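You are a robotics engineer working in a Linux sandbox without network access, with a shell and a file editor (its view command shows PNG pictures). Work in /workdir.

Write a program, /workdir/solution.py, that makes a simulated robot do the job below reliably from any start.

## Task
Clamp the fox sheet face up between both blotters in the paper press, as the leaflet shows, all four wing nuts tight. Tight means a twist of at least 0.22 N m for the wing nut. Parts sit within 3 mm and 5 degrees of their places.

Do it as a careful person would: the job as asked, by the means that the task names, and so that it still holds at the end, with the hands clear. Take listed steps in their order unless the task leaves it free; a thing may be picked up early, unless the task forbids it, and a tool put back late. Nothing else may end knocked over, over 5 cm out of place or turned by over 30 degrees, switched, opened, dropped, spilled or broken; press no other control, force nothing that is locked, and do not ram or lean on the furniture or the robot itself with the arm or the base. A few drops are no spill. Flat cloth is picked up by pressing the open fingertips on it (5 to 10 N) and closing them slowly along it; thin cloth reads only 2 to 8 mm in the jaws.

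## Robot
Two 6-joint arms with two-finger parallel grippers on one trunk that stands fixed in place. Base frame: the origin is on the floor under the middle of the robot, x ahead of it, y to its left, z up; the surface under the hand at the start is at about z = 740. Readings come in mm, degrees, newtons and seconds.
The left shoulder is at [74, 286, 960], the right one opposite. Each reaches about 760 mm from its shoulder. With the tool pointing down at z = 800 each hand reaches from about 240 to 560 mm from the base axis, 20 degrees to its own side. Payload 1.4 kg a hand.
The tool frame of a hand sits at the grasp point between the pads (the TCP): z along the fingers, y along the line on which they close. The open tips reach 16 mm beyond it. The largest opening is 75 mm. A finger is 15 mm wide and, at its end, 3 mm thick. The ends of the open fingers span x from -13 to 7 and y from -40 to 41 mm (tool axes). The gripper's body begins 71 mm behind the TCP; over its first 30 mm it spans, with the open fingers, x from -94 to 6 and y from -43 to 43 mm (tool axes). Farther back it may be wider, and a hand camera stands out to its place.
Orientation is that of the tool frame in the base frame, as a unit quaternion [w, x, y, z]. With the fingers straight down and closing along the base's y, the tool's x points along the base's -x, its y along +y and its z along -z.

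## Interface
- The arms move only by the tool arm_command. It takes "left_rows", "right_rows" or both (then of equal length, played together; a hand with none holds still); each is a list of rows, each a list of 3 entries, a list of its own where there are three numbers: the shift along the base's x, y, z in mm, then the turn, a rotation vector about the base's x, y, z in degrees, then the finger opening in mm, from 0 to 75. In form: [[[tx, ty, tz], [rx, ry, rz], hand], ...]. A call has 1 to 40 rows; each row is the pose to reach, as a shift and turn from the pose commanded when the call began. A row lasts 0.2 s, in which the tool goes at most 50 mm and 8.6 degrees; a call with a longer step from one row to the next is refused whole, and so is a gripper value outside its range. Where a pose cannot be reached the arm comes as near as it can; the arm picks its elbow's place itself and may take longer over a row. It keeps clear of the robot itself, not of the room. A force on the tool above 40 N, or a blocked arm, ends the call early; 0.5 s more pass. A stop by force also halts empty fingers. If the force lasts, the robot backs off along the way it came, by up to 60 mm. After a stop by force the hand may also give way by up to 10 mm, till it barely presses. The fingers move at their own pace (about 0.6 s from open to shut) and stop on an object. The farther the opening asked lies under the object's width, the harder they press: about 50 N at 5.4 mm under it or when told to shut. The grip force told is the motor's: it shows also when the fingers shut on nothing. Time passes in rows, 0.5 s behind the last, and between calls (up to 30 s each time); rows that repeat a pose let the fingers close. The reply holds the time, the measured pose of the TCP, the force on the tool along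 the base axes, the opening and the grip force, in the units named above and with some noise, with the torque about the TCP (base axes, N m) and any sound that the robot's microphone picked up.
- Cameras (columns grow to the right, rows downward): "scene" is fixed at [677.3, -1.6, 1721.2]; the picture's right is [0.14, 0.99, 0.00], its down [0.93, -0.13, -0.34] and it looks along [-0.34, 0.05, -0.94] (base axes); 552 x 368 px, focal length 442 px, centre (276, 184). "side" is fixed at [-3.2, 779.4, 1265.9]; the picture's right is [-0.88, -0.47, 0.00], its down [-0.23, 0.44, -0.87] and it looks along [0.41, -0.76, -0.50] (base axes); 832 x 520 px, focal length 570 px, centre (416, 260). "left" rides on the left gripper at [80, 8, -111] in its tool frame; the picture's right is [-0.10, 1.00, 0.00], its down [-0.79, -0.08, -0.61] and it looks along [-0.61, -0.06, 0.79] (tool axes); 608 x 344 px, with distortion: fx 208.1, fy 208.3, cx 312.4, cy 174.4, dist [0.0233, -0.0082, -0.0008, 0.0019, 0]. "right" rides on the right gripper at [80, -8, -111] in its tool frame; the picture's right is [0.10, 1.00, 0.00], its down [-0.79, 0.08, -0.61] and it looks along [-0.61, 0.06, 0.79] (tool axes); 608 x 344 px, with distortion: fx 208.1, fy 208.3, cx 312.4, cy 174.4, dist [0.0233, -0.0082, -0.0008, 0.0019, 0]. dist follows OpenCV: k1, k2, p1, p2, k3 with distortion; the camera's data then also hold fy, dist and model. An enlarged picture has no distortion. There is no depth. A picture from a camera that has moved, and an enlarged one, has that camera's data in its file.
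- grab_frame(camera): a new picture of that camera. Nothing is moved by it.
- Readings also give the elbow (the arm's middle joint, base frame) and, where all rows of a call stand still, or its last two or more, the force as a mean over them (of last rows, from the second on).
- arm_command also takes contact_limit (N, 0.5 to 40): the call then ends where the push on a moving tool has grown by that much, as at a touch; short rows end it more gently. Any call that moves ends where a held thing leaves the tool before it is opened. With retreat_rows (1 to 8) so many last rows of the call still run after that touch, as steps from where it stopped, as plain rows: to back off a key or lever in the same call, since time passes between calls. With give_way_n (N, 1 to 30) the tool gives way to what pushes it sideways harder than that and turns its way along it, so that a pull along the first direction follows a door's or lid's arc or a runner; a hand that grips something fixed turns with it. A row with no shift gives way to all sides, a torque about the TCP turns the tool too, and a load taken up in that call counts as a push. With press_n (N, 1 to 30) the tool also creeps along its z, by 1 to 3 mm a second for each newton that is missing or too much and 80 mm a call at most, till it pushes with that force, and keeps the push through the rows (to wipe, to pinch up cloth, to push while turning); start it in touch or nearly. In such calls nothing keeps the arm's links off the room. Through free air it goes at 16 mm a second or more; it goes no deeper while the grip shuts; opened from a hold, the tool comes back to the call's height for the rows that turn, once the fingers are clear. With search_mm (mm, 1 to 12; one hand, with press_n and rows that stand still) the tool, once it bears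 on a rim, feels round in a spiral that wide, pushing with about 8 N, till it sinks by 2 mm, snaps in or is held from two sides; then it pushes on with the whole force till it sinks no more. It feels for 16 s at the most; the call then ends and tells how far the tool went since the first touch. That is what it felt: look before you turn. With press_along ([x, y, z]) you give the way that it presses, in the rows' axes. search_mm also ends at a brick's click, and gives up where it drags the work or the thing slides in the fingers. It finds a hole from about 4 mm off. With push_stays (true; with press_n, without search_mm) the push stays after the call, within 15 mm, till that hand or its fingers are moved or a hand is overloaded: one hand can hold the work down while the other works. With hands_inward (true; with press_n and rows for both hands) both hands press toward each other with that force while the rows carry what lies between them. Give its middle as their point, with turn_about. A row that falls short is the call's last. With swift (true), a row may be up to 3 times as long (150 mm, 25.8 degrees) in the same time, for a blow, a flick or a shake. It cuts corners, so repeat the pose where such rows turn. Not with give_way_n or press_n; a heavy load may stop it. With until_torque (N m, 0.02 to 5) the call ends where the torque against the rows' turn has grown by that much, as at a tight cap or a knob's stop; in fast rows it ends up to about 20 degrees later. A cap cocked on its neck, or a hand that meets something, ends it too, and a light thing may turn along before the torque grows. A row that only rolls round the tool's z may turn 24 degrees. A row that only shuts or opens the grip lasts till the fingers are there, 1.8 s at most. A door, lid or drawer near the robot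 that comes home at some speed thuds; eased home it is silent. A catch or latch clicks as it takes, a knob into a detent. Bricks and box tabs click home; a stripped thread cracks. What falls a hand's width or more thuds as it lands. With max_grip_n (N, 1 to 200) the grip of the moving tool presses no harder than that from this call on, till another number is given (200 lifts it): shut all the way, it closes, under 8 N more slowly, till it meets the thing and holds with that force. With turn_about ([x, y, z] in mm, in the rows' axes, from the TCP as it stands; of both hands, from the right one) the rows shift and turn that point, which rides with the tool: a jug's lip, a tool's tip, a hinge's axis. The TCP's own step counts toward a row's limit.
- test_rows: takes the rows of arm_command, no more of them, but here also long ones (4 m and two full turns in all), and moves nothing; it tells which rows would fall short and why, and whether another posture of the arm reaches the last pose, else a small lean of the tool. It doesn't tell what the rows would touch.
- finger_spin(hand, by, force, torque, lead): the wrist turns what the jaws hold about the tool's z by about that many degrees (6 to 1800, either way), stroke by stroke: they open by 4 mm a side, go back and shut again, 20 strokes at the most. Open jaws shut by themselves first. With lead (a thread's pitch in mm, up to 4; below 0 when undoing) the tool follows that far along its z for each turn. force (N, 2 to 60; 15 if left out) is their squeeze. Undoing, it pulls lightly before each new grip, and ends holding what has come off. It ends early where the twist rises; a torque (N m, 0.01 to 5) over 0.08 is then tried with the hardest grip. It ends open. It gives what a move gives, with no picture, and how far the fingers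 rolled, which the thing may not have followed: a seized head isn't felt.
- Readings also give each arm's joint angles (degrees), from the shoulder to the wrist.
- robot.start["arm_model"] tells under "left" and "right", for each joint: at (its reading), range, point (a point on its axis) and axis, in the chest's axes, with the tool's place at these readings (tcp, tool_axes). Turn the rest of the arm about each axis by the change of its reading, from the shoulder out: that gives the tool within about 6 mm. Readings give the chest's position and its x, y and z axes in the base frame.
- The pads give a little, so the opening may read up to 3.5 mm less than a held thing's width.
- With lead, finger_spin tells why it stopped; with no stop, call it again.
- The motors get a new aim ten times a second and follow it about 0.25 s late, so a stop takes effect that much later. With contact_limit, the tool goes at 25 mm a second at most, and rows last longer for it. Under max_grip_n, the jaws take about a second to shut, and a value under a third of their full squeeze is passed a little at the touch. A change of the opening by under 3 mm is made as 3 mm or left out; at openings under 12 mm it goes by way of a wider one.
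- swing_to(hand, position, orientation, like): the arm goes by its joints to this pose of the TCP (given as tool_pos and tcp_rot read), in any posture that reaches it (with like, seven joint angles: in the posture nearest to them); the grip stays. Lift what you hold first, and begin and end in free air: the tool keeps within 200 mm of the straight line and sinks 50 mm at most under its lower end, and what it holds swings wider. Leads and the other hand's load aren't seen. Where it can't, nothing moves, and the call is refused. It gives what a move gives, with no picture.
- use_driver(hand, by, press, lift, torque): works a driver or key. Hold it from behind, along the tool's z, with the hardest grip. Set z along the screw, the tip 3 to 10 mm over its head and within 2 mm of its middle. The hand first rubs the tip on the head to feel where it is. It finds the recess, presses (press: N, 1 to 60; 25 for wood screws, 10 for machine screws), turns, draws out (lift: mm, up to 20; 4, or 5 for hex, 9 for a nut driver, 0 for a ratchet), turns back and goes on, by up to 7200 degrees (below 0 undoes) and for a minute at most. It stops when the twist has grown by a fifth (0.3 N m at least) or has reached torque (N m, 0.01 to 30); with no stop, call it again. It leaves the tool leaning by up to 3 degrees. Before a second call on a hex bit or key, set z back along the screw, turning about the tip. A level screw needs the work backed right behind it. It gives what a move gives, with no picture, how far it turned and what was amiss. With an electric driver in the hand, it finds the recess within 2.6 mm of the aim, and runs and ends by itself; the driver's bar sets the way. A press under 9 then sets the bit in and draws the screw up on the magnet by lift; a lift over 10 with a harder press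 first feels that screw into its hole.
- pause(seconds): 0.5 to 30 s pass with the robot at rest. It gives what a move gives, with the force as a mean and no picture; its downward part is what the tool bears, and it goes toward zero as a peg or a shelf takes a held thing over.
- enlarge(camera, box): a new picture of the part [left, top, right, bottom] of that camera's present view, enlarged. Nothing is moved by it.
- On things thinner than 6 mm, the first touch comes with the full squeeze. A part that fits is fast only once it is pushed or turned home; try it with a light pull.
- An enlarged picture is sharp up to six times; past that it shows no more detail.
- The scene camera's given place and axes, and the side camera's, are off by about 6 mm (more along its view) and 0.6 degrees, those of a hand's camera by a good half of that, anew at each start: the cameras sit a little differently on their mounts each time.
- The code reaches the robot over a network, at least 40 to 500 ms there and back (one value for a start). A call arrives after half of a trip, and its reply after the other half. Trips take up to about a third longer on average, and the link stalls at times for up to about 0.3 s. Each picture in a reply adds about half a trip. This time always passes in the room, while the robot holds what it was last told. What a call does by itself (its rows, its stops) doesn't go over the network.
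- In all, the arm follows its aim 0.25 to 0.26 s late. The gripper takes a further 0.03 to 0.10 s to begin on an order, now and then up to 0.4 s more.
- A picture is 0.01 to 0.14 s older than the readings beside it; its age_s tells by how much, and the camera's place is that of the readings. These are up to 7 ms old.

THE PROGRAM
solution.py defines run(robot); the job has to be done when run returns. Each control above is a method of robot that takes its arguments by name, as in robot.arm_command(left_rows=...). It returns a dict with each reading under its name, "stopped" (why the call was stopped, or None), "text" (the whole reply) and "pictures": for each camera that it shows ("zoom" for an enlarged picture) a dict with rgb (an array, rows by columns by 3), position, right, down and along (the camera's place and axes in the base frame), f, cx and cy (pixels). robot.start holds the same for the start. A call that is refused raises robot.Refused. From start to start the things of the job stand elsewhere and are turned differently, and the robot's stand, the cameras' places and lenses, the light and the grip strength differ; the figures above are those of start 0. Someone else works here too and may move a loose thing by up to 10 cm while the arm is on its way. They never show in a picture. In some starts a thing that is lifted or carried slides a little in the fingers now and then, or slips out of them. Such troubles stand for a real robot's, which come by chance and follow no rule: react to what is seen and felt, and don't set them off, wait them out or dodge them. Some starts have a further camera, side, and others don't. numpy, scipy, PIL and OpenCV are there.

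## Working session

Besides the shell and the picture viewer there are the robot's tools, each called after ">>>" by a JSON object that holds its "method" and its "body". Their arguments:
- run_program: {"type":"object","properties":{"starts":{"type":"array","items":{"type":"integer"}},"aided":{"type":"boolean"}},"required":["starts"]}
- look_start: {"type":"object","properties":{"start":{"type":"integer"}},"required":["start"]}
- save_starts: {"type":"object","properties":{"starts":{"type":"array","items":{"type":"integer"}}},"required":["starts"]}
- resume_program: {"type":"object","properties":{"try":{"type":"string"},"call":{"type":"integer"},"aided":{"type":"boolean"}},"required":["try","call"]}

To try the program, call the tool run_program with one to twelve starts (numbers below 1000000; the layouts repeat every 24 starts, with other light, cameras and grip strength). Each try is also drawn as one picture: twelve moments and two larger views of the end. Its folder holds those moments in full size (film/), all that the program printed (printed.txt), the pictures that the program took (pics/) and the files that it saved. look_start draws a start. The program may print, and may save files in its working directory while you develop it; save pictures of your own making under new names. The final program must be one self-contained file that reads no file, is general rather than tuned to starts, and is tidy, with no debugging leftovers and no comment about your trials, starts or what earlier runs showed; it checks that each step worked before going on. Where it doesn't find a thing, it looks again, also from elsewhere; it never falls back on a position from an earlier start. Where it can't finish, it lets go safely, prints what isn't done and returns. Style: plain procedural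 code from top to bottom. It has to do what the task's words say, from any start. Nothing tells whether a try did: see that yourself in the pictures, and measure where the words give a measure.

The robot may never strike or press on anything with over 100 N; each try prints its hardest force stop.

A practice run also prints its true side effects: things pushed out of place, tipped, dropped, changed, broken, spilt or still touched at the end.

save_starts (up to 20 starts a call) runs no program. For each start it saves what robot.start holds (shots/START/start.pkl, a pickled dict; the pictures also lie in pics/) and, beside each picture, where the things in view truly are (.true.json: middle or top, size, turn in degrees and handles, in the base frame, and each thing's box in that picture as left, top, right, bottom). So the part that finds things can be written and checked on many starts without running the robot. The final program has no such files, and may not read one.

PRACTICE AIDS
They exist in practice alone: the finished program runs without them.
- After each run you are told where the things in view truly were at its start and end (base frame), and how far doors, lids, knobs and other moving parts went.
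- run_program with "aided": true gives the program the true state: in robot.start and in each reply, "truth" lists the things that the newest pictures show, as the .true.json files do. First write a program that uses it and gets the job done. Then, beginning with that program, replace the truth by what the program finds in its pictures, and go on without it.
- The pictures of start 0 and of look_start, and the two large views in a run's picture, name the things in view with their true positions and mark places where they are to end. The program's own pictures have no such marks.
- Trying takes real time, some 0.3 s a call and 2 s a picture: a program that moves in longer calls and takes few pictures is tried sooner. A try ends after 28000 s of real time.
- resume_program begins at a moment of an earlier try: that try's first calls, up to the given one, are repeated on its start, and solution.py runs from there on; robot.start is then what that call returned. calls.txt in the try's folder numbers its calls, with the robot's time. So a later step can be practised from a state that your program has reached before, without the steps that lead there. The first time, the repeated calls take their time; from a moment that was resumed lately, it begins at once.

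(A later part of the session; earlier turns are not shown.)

```bash
cd /workdir; cat > tab.py <<'E'
import json,pickle,sys
for s in range(40):
    T={}
    for c in ['scene','side','left','right']:
        try: t=json.load(open(f'shots/{s}/pics/000_{c}.true.json'))['things']
        except: continue
        for x in t: T[(x['name'],tuple(x['centre']))]=x
    st=pickle.load(open(f'shots/{s}/start.pkl','rb'))
    print('== start',s,list(st['pictures']),st['left_tool_pos'],st['right_tool_pos'],st['chest position'], st['pictures']['scene']['position'], st['pictures']['scene']['f'],st['pictures']['scene']['rgb'].shape)
    if s<24 or s in (24,25):
      for k,x in sorted(T.items()):
        print('   ',x['name'],x['centre'],x['size'],x['yaw'],x['tilt'],x['foot_top_z'],x.get('handles',''))
E
python3 tab.py | head -230
```

```text
== start 0 ['scene', 'right', 'left', 'side'] [270.2, 50.2, 972.9] [289.6, -164.6, 1031.6] [-0.0, -0.2, 960.1] [ 6.7730e+02 -1.6000e+00  1.7212e+03] 442.0 (368, 552, 3)
    blotter [483.0, -208.0, 815.0] [124.0, 166.0, 2.0] 90.0 92 [753.0, 877.0] 
    blotter [483.0, -158.0, 815.0] [124.0, 166.0, 2.0] 90.0 92 [753.0, 877.0] 
    fox sheet [483.0, -111.0, 805.0] [105.0, 148.0, 1.0] -90.0 88 [753.0, 858.0] 
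    press base [503.0, 34.0, 776.0] [190.0, 236.0, 57.0] -87.0 0 [748.0, 805.0] 
    press drawing board [438.0, 100.0, 744.0] [790.0, 320.0, 8.0] -90.0 0 [740.0, 748.0] 
    press plate [469.0, 273.0, 767.0] [190.0, 236.0, 38.0] -3.0 0 [748.0, 786.0] 
    sheet holder [483.0, -160.0, 762.0] [140.0, 100.0, 28.0] -90.0 0 [748.0, 776.0] 
    spacer washer [281.0, 168.0, 752.0] [22.0, 22.0, 8.0] 123.0 0 [748.0, 756.0] 
    spacer washer [295.0, 432.0, 752.0] [22.0, 22.0, 8.0] 133.0 0 [748.0, 756.0] 
    spacer washer [344.0, 22.0, 752.0] [22.0, 22.0, 8.0] -143.0 0 [748.0, 756.0] 
    spacer washer [349.0, 74.0, 752.0] [22.0, 22.0, 8.0] 48.0 0 [748.0, 756.0] 
    wing nut [326.0, -246.0, 758.0] [39.0, 16.0, 21.0] -155.0 0 [748.0, 769.0] 
    wing nut [326.0, -184.0, 758.0] [39.0, 16.0, 21.0] -170.0 0 [748.0, 769.0] 
    wing nut [326.0, -122.0, 758.0] [39.0, 16.0, 21.0] 175.0 0 [748.0, 769.0] 
    wing nut [342.0, -73.0, 756.0] [39.0, 16.0, 21.0] 87.0 90 [748.0, 764.0] 
== start 1 ['scene', 'right', 'left', 'side'] [211.8, 515.1, 970.8] [299.6, -400.4, 967.7] [-0.0, 0.0, 959.9] [ 454.3   -2.2 1952.8] 387.0 (368, 552, 3)
    blotter [533.0, -108.0, 815.0] [124.0, 166.0, 2.0] 90.0 92 [753.0, 877.0] 
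    blotter [533.0, -58.0, 815.0] [124.0, 166.0, 2.0] 90.0 92 [753.0, 877.0] 
    folded shirt [453.0, -545.0, 771.0] [189.0, 229.0, 21.0] -89.0 0 [761.0, 782.0] 
    folded shirt [463.0, -540.0, 750.0] [189.0, 229.0, 21.0] -91.0 0 [738.0, 762.0] 
    fox sheet [533.0, -11.0, 805.0] [105.0, 148.0, 1.0] -90.0 88 [753.0, 858.0] 
    press base [508.0, 200.0, 776.0] [190.0, 236.0, 57.0] -90.0 0 [748.0, 805.0] 
    press plate [523.0, 455.0, 767.0] [190.0, 236.0, 38.0] -90.0 0 [748.0, 786.0] 
    spacer washer [334.0, 592.0, 752.0] [22.0, 22.0, 8.0] -153.0 0 [748.0, 756.0] 
    spacer washer [375.0, 382.0, 752.0] [22.0, 22.0, 8.0] -24.0 0 [748.0, 756.0] 
    spacer washer [394.0, 600.0, 749.0] [22.0, 22.0, 8.0] 162.0 37 [737.0, 761.0] 
    spacer washer [474.0, 327.0, 752.0] [22.0, 22.0, 8.0] 33.0 0 [748.0, 756.0] 
    wing nut [370.0, 0.0, 756.0] [39.0, 16.0, 21.0] 20.0 90 [748.0, 764.0] 
    wing nut [376.0, -84.0, 758.0] [39.0, 16.0, 21.0] -170.0 0 [748.0, 769.0] 
    wing nut [376.0, 40.0, 758.0] [39.0, 16.0, 21.0] 160.0 0 [748.0, 769.0] 
    wing nut [387.0, -160.0, 756.0] [39.0, 16.0, 21.0] 90.0 90 [748.0, 764.0] 
== start 2 ['scene', 'right', 'left', 'side'] [293.3, 159.7, 970.7] [287.0, -422.6, 967.7] [-0.1, -0.1, 960.0] [ 804.1  121.  1847.1] 470.9 (368, 552, 3)
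    blotter [533.0, -108.0, 815.0] [124.0, 166.0, 2.0] 90.0 92 [753.0, 877.0] 
    blotter [533.0, -58.0, 815.0] [124.0, 166.0, 2.0] 90.0 92 [753.0, 877.0] 
    folded shirt [453.0, -545.0, 771.0] [189.0, 229.0, 21.0] -89.0 0 [761.0, 782.0] 
    folded shirt [463.0, -540.0, 750.0] [189.0, 229.0, 21.0] -91.0 0 [738.0, 762.0] 
    fox sheet [533.0, -11.0, 805.0] [105.0, 148.0, 1.0] -90.0 88 [753.0, 858.0] 
    press base [508.0, 200.0, 776.0] [190.0, 236.0, 57.0] -90.0 0 [748.0, 805.0] 
    press drawing board [488.0, 200.0, 744.0] [790.0, 320.0, 8.0] -90.0 0 [740.0, 748.0] 
    press plate [539.0, 542.0, 767.0] [190.0, 236.0, 38.0] 0.0 0 [748.0, 786.0] 
    spacer washer [332.0, 544.0, 752.0] [22.0, 22.0, 8.0] -70.0 0 [748.0, 756.0] 
    spacer washer [341.0, 211.0, 752.0] [22.0, 22.0, 8.0] 87.0 0 [748.0, 756.0] 
    spacer washer [355.0, 321.0, 752.0] [22.0, 22.0, 8.0] -81.0 0 [748.0, 756.0] 
    spacer washer [375.0, 427.0, 752.0] [22.0, 22.0, 8.0] 71.0 0 [748.0, 756.0] 
    wing nut [369.0, -100.0, 756.0] [39.0, 16.0, 21.0] 14.0 90 [748.0, 764.0] 
    wing nut [376.0, -146.0, 758.0] [39.0, 16.0, 21.0] -155.0 0 [748.0, 769.0] 
    wing nut [376.0, -22.0, 758.0] [39.0, 16.0, 21.0] 175.0 0 [748.0, 769.0] 
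    wing nut [377.0, 20.0, 756.0] [39.0, 16.0, 21.0] 148.0 90 [748.0, 764.0] 
== start 3 ['scene', 'right', 'left', 'side'] [255.3, 469.3, 990.7] [268.8, -452.5, 1023.3] [-0.1, 0.0, 959.9] [ 201.5   56.6 1883.6] 435.4 (368, 552, 3)
    blotter [583.0, -158.0, 815.0] [124.0, 166.0, 2.0] 90.0 92 [753.0, 877.0] 
    blotter [583.0, -108.0, 815.0] [124.0, 166.0, 2.0] 90.0 92 [753.0, 877.0] 
    folded shirt [503.0, -595.0, 771.0] [189.0, 229.0, 21.0] -89.0 0 [761.0, 782.0] 
    folded shirt [513.0, -591.0, 750.0] [189.0, 229.0, 21.0] -91.0 0 [738.0, 762.0] 
    fox sheet [583.0, -61.0, 805.0] [105.0, 148.0, 1.0] -90.0 88 [753.0, 858.0] 
    press base [558.0, 150.0, 776.0] [190.0, 236.0, 57.0] -90.0 0 [748.0, 805.0] 
    press plate [597.0, 409.0, 767.0] [190.0, 236.0, 38.0] -86.0 0 [748.0, 786.0] 
    spacer washer [374.0, 273.0, 750.0] [22.0, 22.0, 8.0] 17.0 40 [738.0, 762.0] 
    spacer washer [381.0, 188.0, 752.0] [22.0, 22.0, 8.0] 137.0 0 [748.0, 756.0] 
    spacer washer [384.0, 523.0, 752.0] [22.0, 22.0, 8.0] -89.0 0 [748.0, 756.0] 
    spacer washer [536.0, 539.0, 752.0] [22.0, 22.0, 8.0] 101.0 0 [748.0, 756.0] 
    wing nut [426.0, -196.0, 758.0] [39.0, 16.0, 21.0] -155.0 0 [748.0, 769.0] 
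    wing nut [426.0, -10.0, 758.0] [39.0, 16.0, 21.0] 160.0 0 [748.0, 769.0] 
    wing nut [438.0, -86.0, 756.0] [39.0, 16.0, 21.0] 70.0 90 [748.0, 764.0] 
    wing nut [441.0, -143.0, 756.0] [39.0, 16.0, 21.0] -55.0 90 [748.0, 764.0] 
== start 4 ['scene', 'right', 'left', 'side'] [314.2, 237.4, 1018.3] [288.4, -427.4, 992.5] [-0.0, 0.0, 960.1] [ 342.  -113.2 2254.4] 505.5 (368, 552, 3)
    blotter [533.0, -158.0, 815.0] [124.0, 166.0, 2.0] 90.0 92 [753.0, 877.0] 
    blotter [533.0, -108.0, 815.0] [124.0, 166.0, 2.0] 90.0 92 [753.0, 877.0] 
    folded shirt [453.0, -595.0, 771.0] [189.0, 229.0, 21.0] -89.0 0 [761.0, 782.0] 
    folded shirt [463.0, -590.0, 750.0] [189.0, 229.0, 21.0] -91.0 0 [738.0, 762.0] 
    fox sheet [533.0, -61.0, 805.0] [105.0, 148.0, 1.0] -90.0 88 [753.0, 858.0] 
    press base [508.0, 150.0, 776.0] [190.0, 236.0, 57.0] -90.0 0 [748.0, 805.0] 
    press drawing board [488.0, 150.0, 744.0] [790.0, 320.0, 8.0] -90.0 0 [740.0, 748.0] 
    press plate [533.0, 407.0, 767.0] [190.0, 236.0, 38.0] 83.0 0 [748.0, 786.0] 
    spacer washer [324.0, 164.0, 750.0] [22.0, 22.0, 8.0] -43.0 40 [737.0, 763.0] 
    spacer washer [339.0, 289.0, 752.0] [22.0, 22.0, 8.0] -62.0 0 [748.0, 756.0] 
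    spacer washer [377.0, 518.0, 752.0] [22.0, 22.0, 8.0] 159.0 0 [748.0, 756.0] 
    spacer washer [608.0, 272.0, 752.0] [22.0, 22.0, 8.0] 99.0 0 [748.0, 756.0] 
    wing nut [376.0, -196.0, 758.0] [39.0, 16.0, 21.0] -155.0 0 [748.0, 769.0] 
    wing nut [376.0, -134.0, 758.0] [39.0, 16.0, 21.0] -170.0 0 [748.0, 769.0] 
    wing nut [376.0, -72.0, 758.0] [39.0, 16.0, 21.0] 175.0 0 [748.0, 769.0] 
    wing nut [376.0, -10.0, 758.0] [39.0, 16.0, 21.0] 160.0 0 [748.0, 769.0] 
== start 5 ['scene', 'right', 'left', 'side'] [283.6, 174.8, 1029.5] [293.3, -413.7, 970.2] [0.1, -0.1, 960.0] [ 258.8  125.6 1921.9] 435.1 (368, 552, 3)
    blotter [583.0, -108.0, 815.0] [124.0, 166.0, 2.0] 90.0 92 [753.0, 877.0] 
    blotter [583.0, -58.0, 815.0] [124.0, 166.0, 2.0] 90.0 92 [753.0, 877.0] 
    folded shirt [503.0, -544.0, 771.0] [189.0, 229.0, 21.0] -89.0 0 [761.0, 782.0] 
    folded shirt [513.0, -540.0, 750.0] [189.0, 229.0, 21.0] -91.0 0 [738.0, 762.0] 
    fox sheet [583.0, -11.0, 805.0] [105.0, 148.0, 1.0] -90.0 88 [753.0, 858.0] 
    press base [560.0, 167.0, 776.0] [190.0, 236.0, 57.0] -91.0 0 [748.0, 805.0] 
    press drawing board [538.0, 200.0, 744.0] [790.0, 320.0, 8.0] -90.0 0 [740.0, 748.0] 
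    press plate [584.0, 480.0, 767.0] [190.0, 236.0, 38.0] -96.0 0 [748.0, 786.0] 
    spacer washer [385.0, 338.0, 752.0] [22.0, 22.0, 8.0] 45.0 0 [748.0, 756.0] 
    spacer washer [392.0, 230.0, 752.0] [22.0, 22.0, 8.0] 52.0 0 [748.0, 756.0] 
    spacer washer [393.0, 550.0, 752.0] [22.0, 22.0, 8.0] -98.0 0 [748.0, 756.0] 
    spacer washer [422.0, 598.0, 750.0] [22.0, 22.0, 8.0] 114.0 46 [738.0, 763.0] 
    wing nut [426.0, -146.0, 758.0] [39.0, 16.0, 21.0] -155.0 0 [748.0, 769.0] 
    wing nut [426.0, -84.0, 758.0] [39.0, 16.0, 21.0] -170.0 0 [748.0, 769.0] 
    wing nut [426.0, -22.0, 758.0] [39.0, 16.0, 21.0] 175.0 0 [748.0, 769.0] 
    wing nut [426.0, 40.0, 758.0] [39.0, 16.0, 21.0] 160.0 0 [748.0, 769.0] 
== start 6 ['scene', 'right', 'left', 'side'] [294.6, 409.4, 994.0] [316.2, -235.5, 1029.0] [0.1, 0.1, 960.1] [ 190.6   72.9 1774.6] 498.4 (368, 552, 3)
    blotter [533.0, -308.0, 815.0] [124.0, 166.0, 2.0] 90.0 92 [753.0, 877.0] 
    blotter [533.0, -258.0, 815.0] [124.0, 166.0, 2.0] 90.0 92 [753.0, 877.0] 
    fox sheet [533.0, -211.0, 805.0] [105.0, 148.0, 1.0] -90.0 88 [753.0, 858.0] 
    press base [508.0, 0.0, 776.0] [190.0, 236.0, 57.0] -90.0 0 [748.0, 805.0] 
    press drawing board [488.0, 0.0, 744.0] [790.0, 320.0, 8.0] -90.0 0 [740.0, 748.0] 
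    press plate [523.0, 255.0, 767.0] [190.0, 236.0, 38.0] -90.0 0 [748.0, 786.0] 
    sheet holder [533.0, -260.0, 762.0] [140.0, 100.0, 28.0] -90.0 0 [748.0, 776.0] 
    spacer washer [344.0, 128.0, 752.0] [22.0, 22.0, 8.0] 7.0 0 [748.0, 756.0] 
    spacer washer [360.0, 392.0, 752.0] [22.0, 22.0, 8.0] -139.0 0 [748.0, 756.0] 
    spacer washer [440.0, 132.0, 752.0] [22.0, 22.0, 8.0] 25.0 0 [748.0, 756.0] 
    spacer washer [504.0, 379.0, 752.0] [22.0, 22.0, 8.0] -63.0 0 [748.0, 756.0] 
    wing nut [376.0, -346.0, 758.0] [39.0, 16.0, 21.0] -155.0 0 [748.0, 769.0] 
    wing nut [376.0, -284.0, 758.0] [39.0, 16.0, 21.0] -170.0 0 [748.0, 769.0] 
    wing nut [376.0, -222.0, 758.0] [39.0, 16.0, 21.0] 175.0 0 [748.0, 769.0] 
    wing nut [394.0, -150.0, 756.0] [39.0, 16.0, 21.0] -165.0 90 [748.0, 764.0] 
== start 7 ['scene', 'right', 'left', 'side'] [266.2, 64.9, 992.8] [249.9, -476.5, 971.9] [0.1, -0.1, 960.0] [ 172.2   85.5 1872.7] 445.8 (368, 552, 3)
    blotter [533.0, -208.0, 815.0] [124.0, 166.0, 2.0] 90.0 92 [753.0, 877.0] 
    blotter [533.0, -158.0, 815.0] [124.0, 166.0, 2.0] 90.0 92 [753.0, 877.0] 
    folded shirt [453.0, -645.0, 771.0] [189.0, 229.0, 21.0] -89.0 0 [761.0, 782.0] 
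    folded shirt [463.0, -640.0, 750.0] [189.0, 229.0, 21.0] -91.0 0 [738.0, 762.0] 
    fox sheet [533.0, -111.0, 805.0] [105.0, 148.0, 1.0] -90.0 88 [753.0, 858.0] 
    press base [508.0, 100.0, 776.0] [190.0, 236.0, 57.0] -90.0 0 [748.0, 805.0] 
    press drawing board [488.0, 100.0, 744.0] [790.0, 320.0, 8.0] -90.0 0 [740.0, 748.0] 
    press plate [523.0, 355.0, 767.0] [190.0, 236.0, 38.0] -90.0 0 [748.0, 786.0] 
    spacer washer [324.0, 112.0, 750.0] [22.0, 22.0, 8.0] 152.0 44 [737.0, 763.0] 
    spacer washer [345.0, 413.0, 752.0] [22.0, 22.0, 8.0] -150.0 0 [748.0, 756.0] 
    spacer washer [374.0, 312.0, 752.0] [22.0, 22.0, 8.0] 1.0 0 [748.0, 756.0] 
    spacer washer [440.0, 502.0, 749.0] [22.0, 22.0, 8.0] 115.0 30 [738.0, 759.0] 
    wing nut [364.0, -240.0, 756.0] [39.0, 16.0, 21.0] -21.0 90 [748.0, 764.0] 
    wing nut [365.0, -194.0, 756.0] [39.0, 16.0, 21.0] -120.0 90 [748.0, 764.0] 
    wing nut [376.0, -122.0, 758.0] [39.0, 16.0, 21.0] 175.0 0 [748.0, 769.0] 
    wing nut [376.0, -60.0, 758.0] [39.0, 16.0, 21.0] 160.0 0 [748.0, 769.0] 
== start 8 ['scene', 'right', 'left', 'side'] [274.3, 193.7, 1022.1] [285.3, -426.4, 969.0] [-0.1, 0.0, 959.8] [ 478.2   10.1 1917.3] 439.7 (368, 552, 3)
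    blotter [583.0, -108.0, 815.0] [124.0, 166.0, 2.0] 90.0 92 [753.0, 877.0] 
    blotter [583.0, -58.0, 815.0] [124.0, 166.0, 2.0] 90.0 92 [753.0, 877.0] 
    folded shirt [503.0, -544.0, 771.0] [189.0, 229.0, 21.0] -89.0 0 [761.0, 782.0] 
    folded shirt [513.0, -540.0, 750.0] [189.0, 229.0, 21.0] -91.0 0 [738.0, 762.0] 
    fox sheet [583.0, -11.0, 805.0] [105.0, 148.0, 1.0] -90.0 88 [753.0, 858.0] 
    press base [558.0, 200.0, 776.0] [190.0, 236.0, 57.0] -90.0 0 [748.0, 805.0] 
    press drawing board [538.0, 200.0, 744.0] [790.0, 320.0, 8.0] -90.0 0 [740.0, 748.0] 
    press plate [573.0, 455.0, 767.0] [190.0, 236.0, 38.0] -90.0 0 [748.0, 786.0] 
    spacer washer [382.0, 441.0, 752.0] [22.0, 22.0, 8.0] 9.0 0 [748.0, 756.0] 
    spacer washer [395.0, 281.0, 752.0] [22.0, 22.0, 8.0] 165.0 0 [748.0, 756.0] 
    spacer washer [413.0, 586.0, 752.0] [22.0, 22.0, 8.0] -165.0 0 [748.0, 756.0] 
    spacer washer [489.0, 329.0, 752.0] [22.0, 22.0, 8.0] 115.0 0 [748.0, 756.0] 
    wing nut [405.0, 55.0, 756.0] [39.0, 16.0, 21.0] 138.0 90 [748.0, 764.0] 
    wing nut [412.0, -34.0, 756.0] [39.0, 16.0, 21.0] 92.0 90 [748.0, 764.0] 
    wing nut [426.0, -146.0, 758.0] [39.0, 16.0, 21.0] -155.0 0 [748.0, 769.0] 
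    wing nut [426.0, -84.0, 758.0] [39.0, 16.0, 21.0] -170.0 0 [748.0, 769.0] 
== start 9 ['scene', 'right', 'left', 'side'] [307.6, 128.5, 972.0] [308.2, -120.9, 972.3] [0.0, 0.2, 960.1] [ 653.7  327.1 1735.8] 395.9 (368, 552, 3)
    blotter [533.0, -208.0, 815.0] [124.0, 166.0, 2.0] 90.0 92 [753.0, 877.0] 
    blotter [533.0, -158.0, 815.0] [124.0, 166.0, 2.0] 90.0 92 [753.0, 877.0] 
    fox sheet [533.0, -111.0, 805.0] [105.0, 148.0, 1.0] -90.0 88 [753.0, 858.0] 
    press base [508.0, 100.0, 776.0] [190.0, 236.0, 57.0] -90.0 0 [748.0, 805.0] 
    press drawing board [488.0, 100.0, 744.0] [790.0, 320.0, 8.0] -90.0 0 [740.0, 748.0] 
    press plate [523.0, 355.0, 767.0] [190.0, 236.0, 38.0] -90.0 0 [748.0, 786.0] 
    sheet holder [533.0, -160.0, 762.0] [140.0, 100.0, 28.0] -90.0 0 [748.0, 776.0] 
    spacer washer [322.0, 489.0, 749.0] [22.0, 22.0, 8.0] 23.0 33 [738.0, 760.0] 
    spacer washer [341.0, 387.0, 752.0] [22.0, 22.0, 8.0] 169.0 0 [748.0, 756.0] 
    spacer washer [358.0, 223.0, 752.0] [22.0, 22.0, 8.0] 139.0 0 [748.0, 756.0] 
    spacer washer [415.0, 476.0, 752.0] [22.0, 22.0, 8.0] 172.0 0 [748.0, 756.0] 
    wing nut [376.0, -246.0, 758.0] [39.0, 16.0, 21.0] -155.0 0 [748.0, 769.0] 
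    wing nut [376.0, -184.0, 758.0] [39.0, 16.0, 21.0] -170.0 0 [748.0, 769.0] 
    wing nut [376.0, -122.0, 758.0] [39.0, 16.0, 21.0] 175.0 0 [748.0, 769.0] 
    wing nut [376.0, -60.0, 758.0] [39.0, 16.0, 21.0] 160.0 0 [748.0, 769.0] 
== start 10 ['scene', 'right', 'left', 'side'] [310.2, 241.8, 970.1] [318.0, -100.7, 972.0] [0.0, 0.2, 960.0] [ 210.6  381.2 1801.1] 424.4 (368, 552, 3)
    blotter [583.0, -108.0, 815.0] [124.0, 166.0, 2.0] 90.0 92 [753.0, 877.0] 
    blotter [583.0, -58.0, 815.0] [124.0, 166.0, 2.0] 90.0 92 [753.0, 877.0] 
    fox sheet [583.0, -11.0, 805.0] [105.0, 148.0, 1.0] -90.0 88 [753.0, 858.0] 
    press base [558.0, 200.0, 776.0] [190.0, 236.0, 57.0] -90.0 0 [748.0, 805.0] 
    press drawing board [538.0, 200.0, 744.0] [790.0, 320.0, 8.0] -90.0 0 [740.0, 748.0] 
    press plate [507.0, 597.0, 767.0] [190.0, 236.0, 38.0] -2.0 4 [740.0, 794.0] 
    sheet holder [583.0, -60.0, 762.0] [140.0, 100.0, 28.0] -90.0 0 [748.0, 776.0] 
    spacer washer [372.0, 381.0, 749.0] [22.0, 22.0, 8.0] -172.0 33 [739.0, 759.0] 
    spacer washer [372.0, 491.0, 749.0] [22.0, 22.0, 8.0] 144.0 31 [738.0, 760.0] 
    spacer washer [407.0, 242.0, 752.0] [22.0, 22.0, 8.0] 39.0 0 [748.0, 756.0] 
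    spacer washer [435.0, 426.0, 752.0] [22.0, 22.0, 8.0] 26.0 0 [748.0, 756.0] 
    wing nut [425.0, 49.0, 756.0] [39.0, 16.0, 21.0] -112.0 90 [748.0, 764.0] 
    wing nut [426.0, -146.0, 758.0] [39.0, 16.0, 21.0] -155.0 0 [748.0, 769.0] 
    wing nut [426.0, -84.0, 758.0] [39.0, 16.0, 21.0] -170.0 0 [748.0, 769.0] 
    wing nut [426.0, -22.0, 758.0] [39.0, 16.0, 21.0] 175.0 0 [748.0, 769.0] 
== start 11 ['scene', 'right', 'left', 'side'] [273.3, 17.5, 972.5] [336.8, -246.5, 996.9] [0.1, -0.0, 960.0] [ 624.3  252.8 2134.3] 505.5 (368, 552, 3)
    blotter [483.0, -308.0, 815.0] [124.0, 166.0, 2.0] 90.0 92 [753.0, 877.0] 
    blotter [483.0, -258.0, 815.0] [124.0, 166.0, 2.0] 90.0 92 [753.0, 877.0] 
    fox sheet [483.0, -211.0, 805.0] [105.0, 148.0, 1.0] -90.0 88 [753.0, 858.0] 
    press base [458.0, 0.0, 776.0] [190.0, 236.0, 57.0] -90.0 0 [748.0, 805.0] 
    press drawing board [438.0, 0.0, 744.0] [790.0, 320.0, 8.0] -90.0 0 [740.0, 748.0] 
    press plate [470.0, 355.0, 767.0] [190.0, 236.0, 38.0] 163.0 0 [748.0, 786.0] 
    sheet holder [483.0, -260.0, 762.0] [140.0, 100.0, 28.0] -90.0 0 [748.0, 776.0] 
    spacer washer [273.0, 106.0, 750.0] [22.0, 22.0, 8.0] 154.0 38 [738.0, 761.0] 
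    spacer washer [274.0, 48.0, 750.0] [22.0, 22.0, 8.0] -38.0 42 [737.0, 763.0] 
    spacer washer [340.0, 150.0, 752.0] [22.0, 22.0, 8.0] 110.0 0 [748.0, 756.0] 
    spacer washer [497.0, 171.0, 752.0] [22.0, 22.0, 8.0] 154.0 0 [748.0, 756.0] 
    wing nut [320.0, -295.0, 756.0] [39.0, 16.0, 21.0] -64.0 90 [748.0, 764.0] 
    wing nut [326.0, -346.0, 758.0] [39.0, 16.0, 21.0] -155.0 0 [748.0, 769.0] 
    wing nut [326.0, -222.0, 758.0] [39.0, 16.0, 21.0] 175.0 0 [748.0, 769.0] 
    wing nut [326.0, -160.0, 758.0] [39.0, 16.0, 21.0] 160.0 0 [748.0, 769.0] 
== start 12 ['scene', 'right', 'left', 'side'] [335.6, 209.1, 970.8] [269.2, -50.7, 971.2] [0.1, 0.0, 960.1] [ 576.9  198.2 1813.8] 460.7 (368, 552, 3)
    blotter [483.0, -108.0, 815.0] [124.0, 166.0, 2.0] 90.0 92 [753.0, 877.0] 
    blotter [483.0, -58.0, 815.0] [124.0, 166.0, 2.0] 90.0 92 [753.0, 877.0] 
    fox sheet [483.0, -11.0, 805.0] [105.0, 148.0, 1.0] -90.0 88 [753.0, 858.0] 
    leaflet [740.0, 233.0, 873.0] [420.0, 193.0, 265.0] -89.0 0 [740.0, 1005.0] 
    press base [458.0, 200.0, 776.0] [190.0, 236.0, 57.0] -90.0 0 [748.0, 805.0] 
    press drawing board [438.0, 200.0, 744.0] [790.0, 320.0, 8.0] -90.0 0 [740.0, 748.0] 
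    press plate [478.0, 549.0, 767.0] [190.0, 236.0, 38.0] 30.0 0 [748.0, 786.0] 
    sheet holder [483.0, -60.0, 762.0] [140.0, 100.0, 28.0] -90.0 0 [748.0, 776.0] 
    spacer washer [282.0, 570.0, 752.0] [22.0, 22.0, 8.0] -98.0 0 [748.0, 756.0] 
    spacer washer [311.0, 481.0, 752.0] [22.0, 22.0, 8.0] 90.0 0 [748.0, 756.0] 
    spacer washer [422.0, 333.0, 752.0] [22.0, 22.0, 8.0] 34.0 0 [748.0, 756.0] 
    spacer washer [532.0, 332.0, 752.0] [22.0, 22.0, 8.0] -164.0 0 [748.0, 756.0] 
    wing nut [326.0, -84.0, 758.0] [39.0, 16.0, 21.0] -170.0 0 [748.0, 769.0] 
    wing nut [326.0, -22.0, 758.0] [39.0, 16.0, 21.0] 175.0 0 [748.0, 769.0] 
    wing nut [326.0, 40.0, 758.0] [39.0, 16.0, 21.0] 160.0 0 [748.0, 769.0] 
    wing nut [333.0, -152.0, 756.0] [39.0, 16.0, 21.0] 136.0 90 [748.0, 764.0] 
== start 13 ['scene', 'right', 'left', 'side'] [290.9, 163.6, 1014.1] [311.9, -117.7, 972.8] [0.2, 0.0, 960.1] [ 814.1   66.3 2120.6] 505.5 (368, 552, 3)
    blotter [483.0, -208.0, 815.0] [124.0, 166.0, 2.0] 90.0 92 [753.0, 877.0] 
    blotter [483.0, -158.0, 815.0] [124.0, 166.0, 2.0] 90.0 92 [753.0, 877.0] 
    fox sheet [483.0, -111.0, 805.0] [105.0, 148.0, 1.0] -90.0 88 [753.0, 858.0] 
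    press base [458.0, 100.0, 776.0] [190.0, 236.0, 57.0] -90.0 0 [748.0, 805.0] 
    press drawing board [438.0, 100.0, 744.0] [790.0, 320.0, 8.0] -90.0 0 [740.0, 748.0] 
    press plate [473.0, 355.0, 767.0] [190.0, 236.0, 38.0] -90.0 0 [748.0, 786.0] 
    sheet holder [483.0, -160.0, 762.0] [140.0, 100.0, 28.0] -90.0 0 [748.0, 776.0] 
    spacer washer [275.0, 499.0, 749.0] [22.0, 22.0, 8.0] -2.0 32 [738.0, 761.0] 
    spacer washer [285.0, 427.0, 752.0] [22.0, 22.0, 8.0] -39.0 0 [748.0, 756.0] 
    spacer washer [306.0, 54.0, 752.0] [22.0, 22.0, 8.0] -90.0 0 [748.0, 756.0] 
    spacer washer [474.0, 229.0, 752.0] [22.0, 22.0, 8.0] 137.0 0 [748.0, 756.0] 
    wing nut [326.0, -246.0, 758.0] [39.0, 16.0, 21.0] -155.0 0 [748.0, 769.0] 
    wing nut [326.0, -184.0, 758.0] [39.0, 16.0, 21.0] -170.0 0 [748.0, 769.0] 
    wing nut [337.0, -82.0, 756.0] [39.0, 16.0, 21.0] 178.0 90 [748.0, 764.0] 
    wing nut [343.0, -129.0, 756.0] [39.0, 16.0, 21.0] -36.0 90 [748.0, 764.0] Traceback (most recent call last):
  File "/workdir/tab.py", line 12, in <module>
    print('   ',x['name'],x['centre'],x['size'],x['yaw'],x['tilt'],x['foot_top_z'],x.get('handles',''))
    ~~~~~^^^^^^^^^^^^^^^^^^^^^^^^^^^^^^^^^^^^^^^^^^^^^^^^^^^^^^^^^^^^^^^^^^^^^^^^^^^^^^^^^^^^^^^^^^^^^^
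BrokenPipeError: [Errno 32] Broken pipe
```

```bash
cd /workdir; cat > mont.py <<'E'
import pickle,sys,numpy as np,cv2
cam=sys.argv[1]; a=int(sys.argv[2]); b=int(sys.argv[3]); nc=int(sys.argv[4])
ims=[]
for s in range(a,b):
    st=pickle.load(open(f'shots/{s}/start.pkl','rb'))
    im=np.ascontiguousarray(st['pictures'][cam]['rgb'][:,:,::-1])
    cv2.putText(im,str(s),(5,20),0,0.7,(0,255,255),2); ims.append(im)
H=max(i.shape[0] for i in ims);W=max(i.shape[1] for i in ims)
ims=[cv2.copyMakeBorder(i,0,H-i.shape[0],0,W-i.shape[1],0) for i in ims]
while len(ims)%nc: ims.append(ims[0]*0)
cv2.imwrite('pics/m.png',np.vstack([np.hstack(ims[i:i+nc]) for i in range(0,len(ims),nc)]))
E
python3 mont.py scene 0 12 3
```

```text
(no output)
```

View /workdir/pics/m.png

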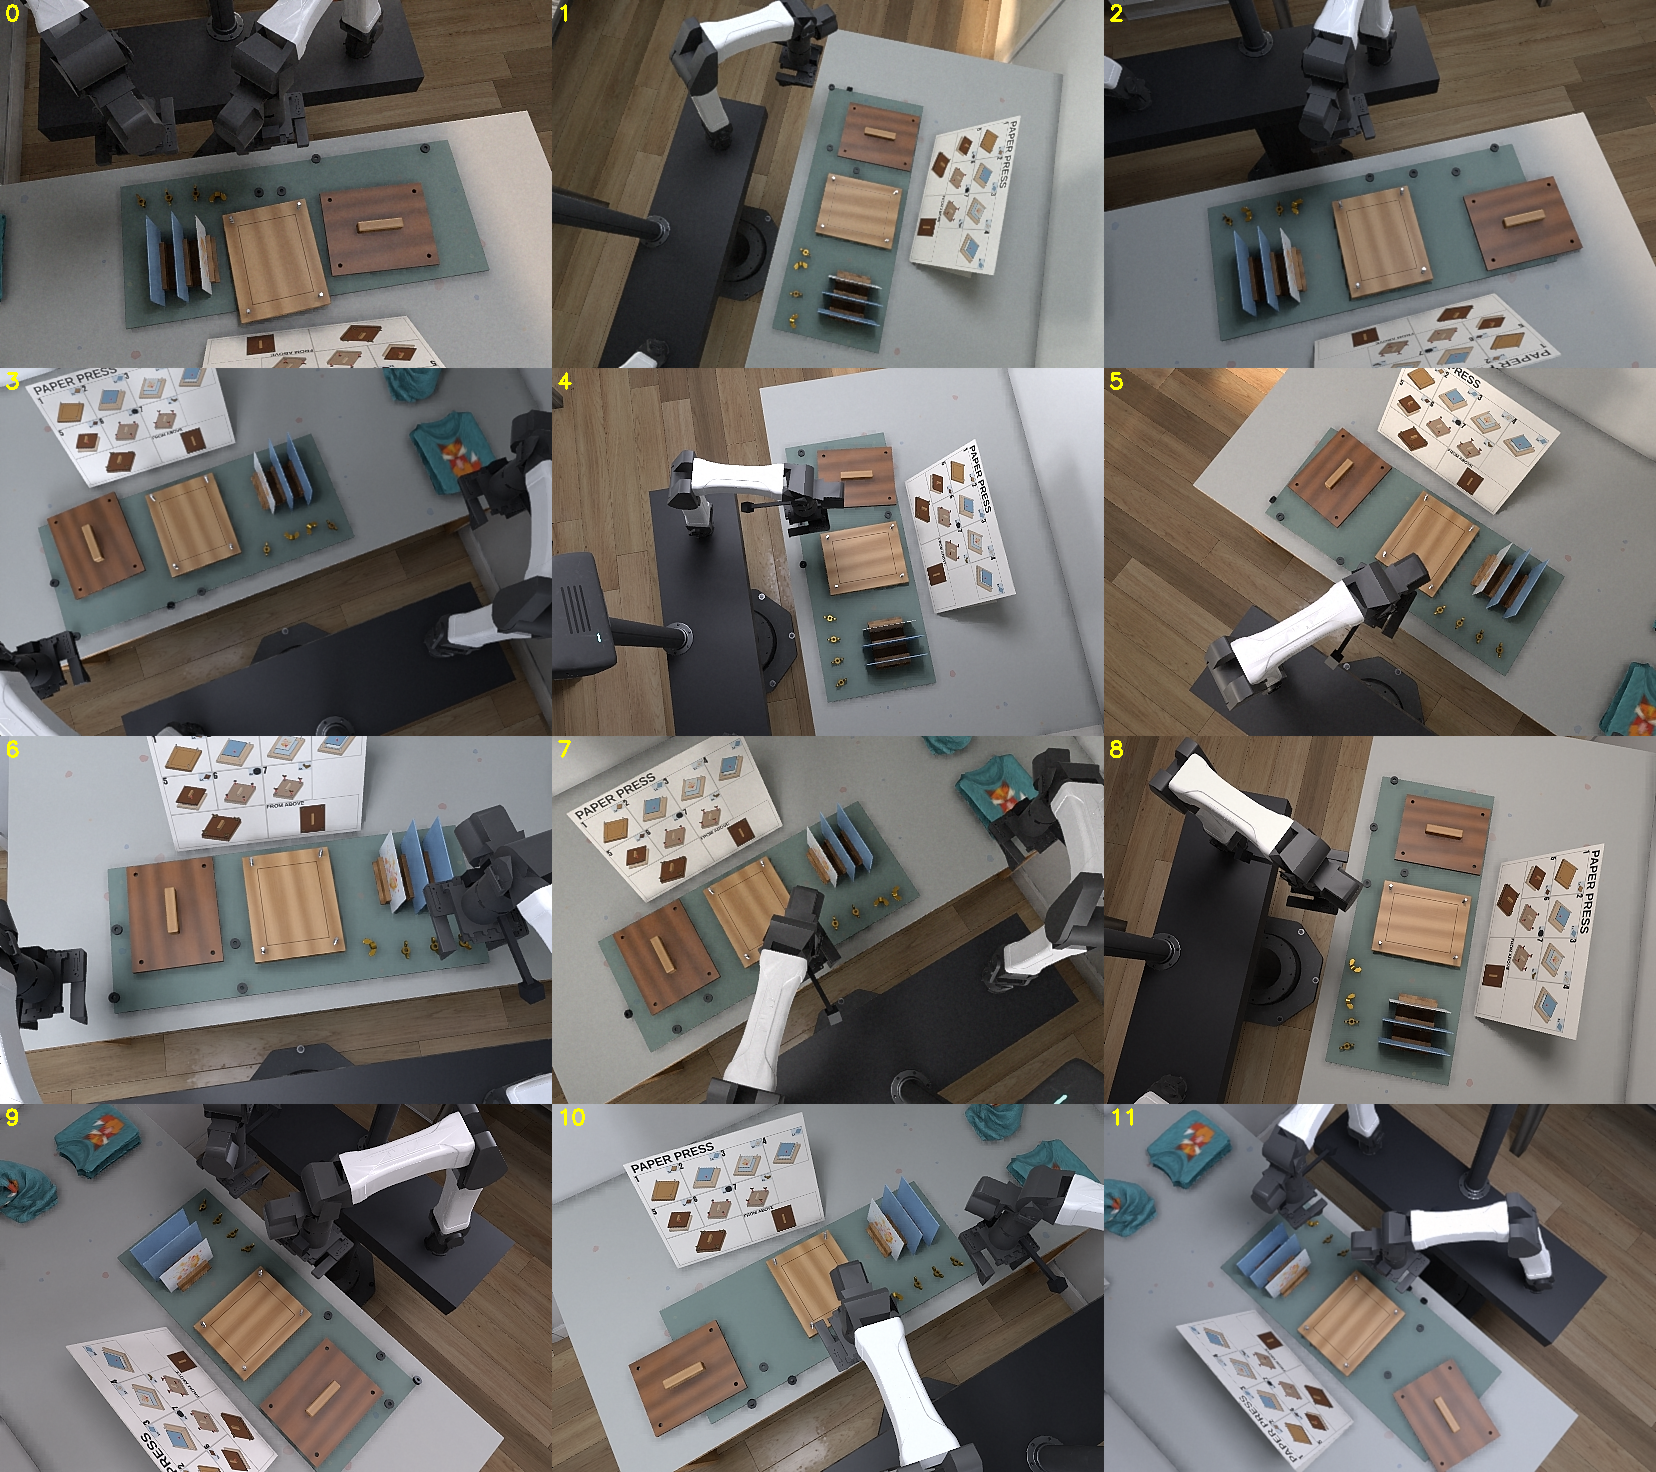

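```bash
cd /workdir; cat > tab.py <<'E'
import json,pickle,sys
for s in range(int(sys.argv[1]),int(sys.argv[2])):
    T={}
    for c in ['scene','side','left','right']:
        try: t=json.load(open(f'shots/{s}/pics/000_{c}.true.json'))['things']
        except: continue
        for x in t: T[(x['name'],tuple(x['centre']))]=x
    st=pickle.load(open(f'shots/{s}/start.pkl','rb'))
    o=f'{s} {len(st["pictures"])}'
    last=''
    for k,x in sorted(T.items()):
        if x['name'] in('blotter','folded shirt','press drawing board','sheet holder'): continue
        n={'fox sheet':'F','press base':'B','press plate':'P','spacer washer':'W','wing nut':'N'}.get(x['name'],x['name'])
        if n!=last: o+=' | '+n
        last=n
        c=x['centre']
        o+=f" {c[0]:.0f},{c[1]:.0f}"+(f"@{x['yaw']:.0f}" if n in 'BP' or x['tilt']==90 else '')+(f"/t{x['tilt']}" if x['tilt'] and n!='F' else '')
    print(o)
E
python3 tab.py 14 40; python3 mont.py scene 12 24 3
```

```text
14 4 | F 533,-211 | B 508,0@-90 | P 549,335@-2 | W 329,111 371,316 392,127 446,125 | N 354,-243@154/t90 376,-346 376,-284 376,-160
15 4 | F 533,-161 | B 508,50@-90 | P 523,305@-90 | W 335,438 370,173 415,430 477,173 | N 376,-234 376,-172 376,-110 384,-306@-57/t90
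16 4 | F 483,-161 | B 458,50@-90 | P 510,300@3 | W 273,221/t36 286,394 311,273 320,448/t41 | N 326,-296 326,-234 326,-172 326,-110
17 4 | F 533,-111 | B 508,100@-90 | P 523,355@-90 | W 332,363 370,222 463,485 529,234 | N 367,-174@-5/t90 376,-246 376,-60 389,-133@-134/t90
18 4 | F 533,-61 | B 508,150@-90 | P 523,405@-90 | W 324,220/t40 342,367 393,529 503,537 | N 376,-196 376,-134 376,-72 378,5@72/t90
19 4 | F 483,-161 | B 458,50@-90 | P 519,295@2 | W 275,193/t43 303,426 341,184 386,428 | N 312,-315@-179/t90 326,-234 326,-172 326,-110
20 4 | F 483,-161 | B 466,19@-89 | P 481,369@-177 | W 274,245/t38 326,214 447,212 493,209 | N 309,-216@-65/t90 326,-172 326,-110 327,-280@-84/t90
21 4 | F 583,-161 | B 558,50@-90 | P 540,258@92 | W 396,437 397,74 469,449/t39 530,449/t44 | N 425,-189@91/t90 426,-296 426,-234 426,-110
22 4 | F 483,-61 | B 433,144@179 | P 498,431@-170 | W 274,388/t40 300,223 325,481 351,336 | N 326,-180@-162/t90 326,-134 326,-72 334,-38@-6/t90
23 4 | F 583,-61 | B 532,166@75 | P 573,405@-90 | W 392,496 405,366 417,419 461,531 | N 426,-134 426,-72 426,-10 442,-212@35/t90
24 4 | F 483,-111 | B 503,34@-87 | P 469,273@-3 | W 281,168 295,432 344,22 349,74 | N 326,-246 326,-184 326,-122 342,-73@87/t90
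25 4 | F 533,-11 | B 508,200@-90 | P 523,455@-90 | W 334,592 375,382 394,600/t37 474,327 | N 370,0@20/t90 376,-84 376,40 387,-160@90/t90
26 4 | F 533,-11 | B 508,200@-90 | P 539,542@0 | W 332,544 341,211 355,321 375,427 | N 369,-100@14/t90 376,-146 376,-22 377,20@148/t90
27 4 | F 583,-61 | B 558,150@-90 | P 597,409@-86 | W 374,273/t40 381,188 384,523 536,539 | N 426,-196 426,-10 438,-86@70/t90 441,-143@-55/t90
28 4 | F 533,-61 | B 508,150@-90 | P 533,407@83 | W 324,164/t40 339,289 377,518 608,272 | N 376,-196 376,-134 376,-72 376,-10
29 4 | F 583,-11 | B 560,167@-91 | P 584,480@-96 | W 385,338 392,230 393,550 422,598/t46 | N 426,-146 426,-84 426,-22 426,40
30 4 | F 533,-211 | B 508,0@-90 | P 523,255@-90 | W 344,128 360,392 440,132 504,379 | N 376,-346 376,-284 376,-222 394,-150@-165/t90
31 4 | F 533,-111 | B 508,100@-90 | P 523,355@-90 | W 324,112/t44 345,413 374,312 440,502/t30 | N 364,-240@-21/t90 365,-194@-120/t90 376,-122 376,-60
32 4 | F 583,-11 | B 558,200@-90 | P 573,455@-90 | W 382,440 395,281 413,586 489,329 | N 405,55@138/t90 412,-34@92/t90 426,-146 426,-84
33 4 | F 533,-111 | B 508,100@-90 | P 523,355@-90 | W 322,489/t33 341,387 358,223 415,476 | N 376,-246 376,-184 376,-122 376,-60
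34 4 | F 583,-11 | B 558,200@-90 | P 507,597@-2/t4 | W 372,490/t31 373,381/t33 407,242 435,426 | N 425,49@-112/t90 426,-146 426,-84 426,-22
35 4 | F 483,-211 | B 458,0@-90 | P 470,355@163 | W 273,106/t38 274,48/t42 340,150 497,171 | N 320,-295@-64/t90 326,-346 326,-222 326,-160
36 4 | F 483,-11 | B 458,200@-90 | P 478,549@30 | W 282,570 311,481 422,333 532,332 | N 326,-84 326,-22 326,40 333,-152@136/t90
37 4 | F 483,-111 | leaflet 730,184 | B 458,100@-90 | P 473,355@-90 | W 275,499/t32 285,427 306,54 474,229 | N 326,-246 326,-184 337,-82@178/t90 343,-128@-35/t90
38 4 | F 533,-211 | B 508,0@-90 | P 549,335@-2 | W 329,111 371,316 392,127 446,125 | N 354,-243@154/t90 376,-346 376,-284 376,-160
39 4 | F 533,-161 | B 508,50@-90 | P 523,305@-90 | W 335,438 370,173 415,430 477,173 | N 376,-234 376,-172 376,-110 384,-306@-57/t90
```

View /workdir/pics/m.png

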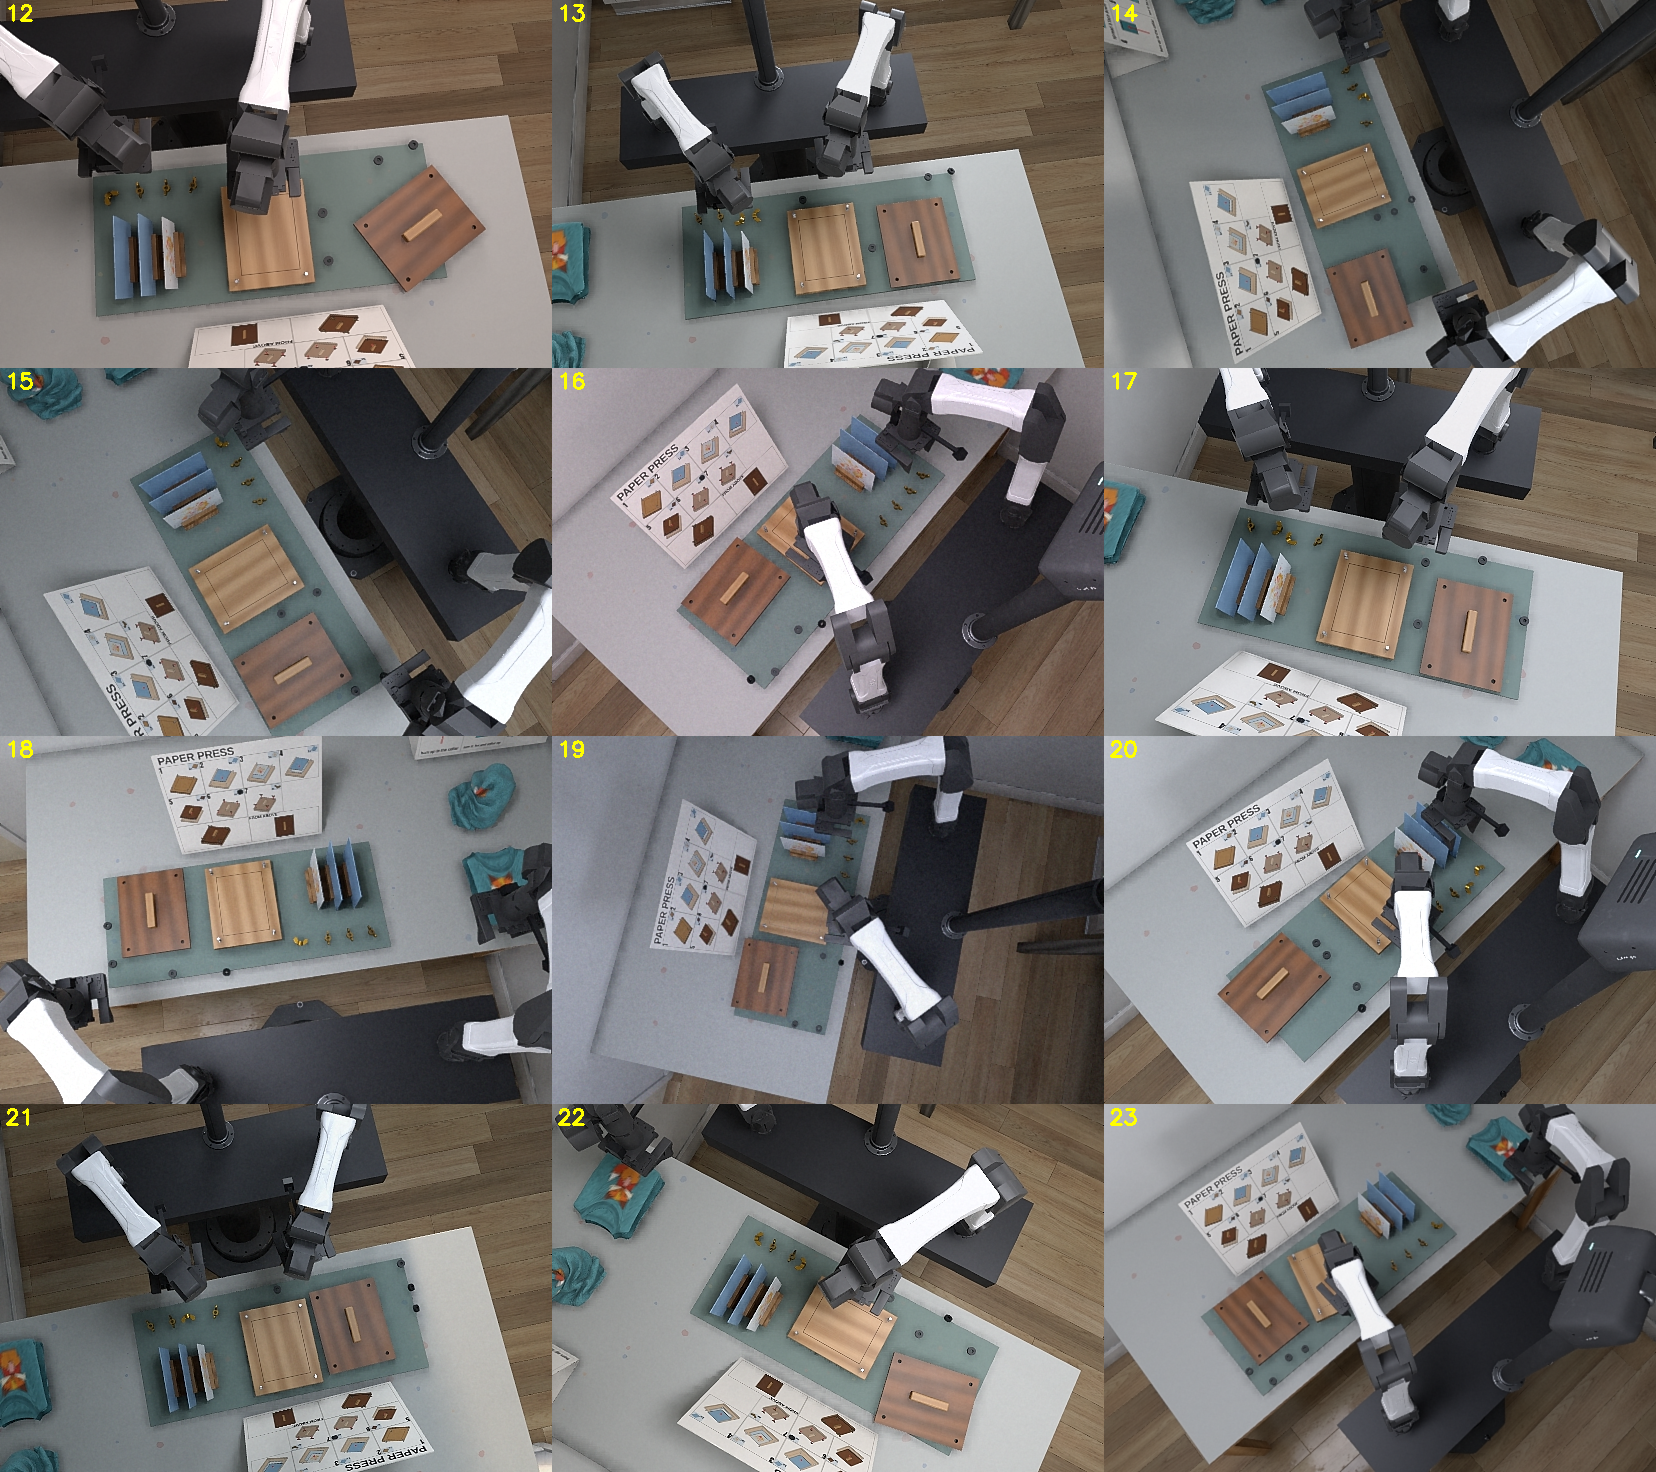

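```bash
cd /workdir; cat > solution.py <<'E'
import numpy as np, cv2
def run(robot):
    def z(cam,box,name):
        r=robot.enlarge(camera=cam,box=box)
        p=r['pictures']['zoom']
        print(name,p['rgb'].shape,{k:v for k,v in p.items() if k!='rgb'}, r['text'][:300], list(r.keys()))
        cv2.imwrite(name+'.png',p['rgb'][:,:,::-1])
    z('side',[80,70,360,310],'leaf')
    z('side',[90,110,200,200],'leaf1')
    z('side',[190,85,310,180],'leaf2')
    z('side',[150,160,300,280],'leaf3')
    z('side',[400,190,540,300],'nuts')
    z('side',[270,140,480,310],'base')
    z('scene',[130,175,240,215],'nuts2')
    z('scene',[215,190,340,330],'base2')
    z('left',[100,110,260,170],'nuts3')
E
```

```text
(no output)
```

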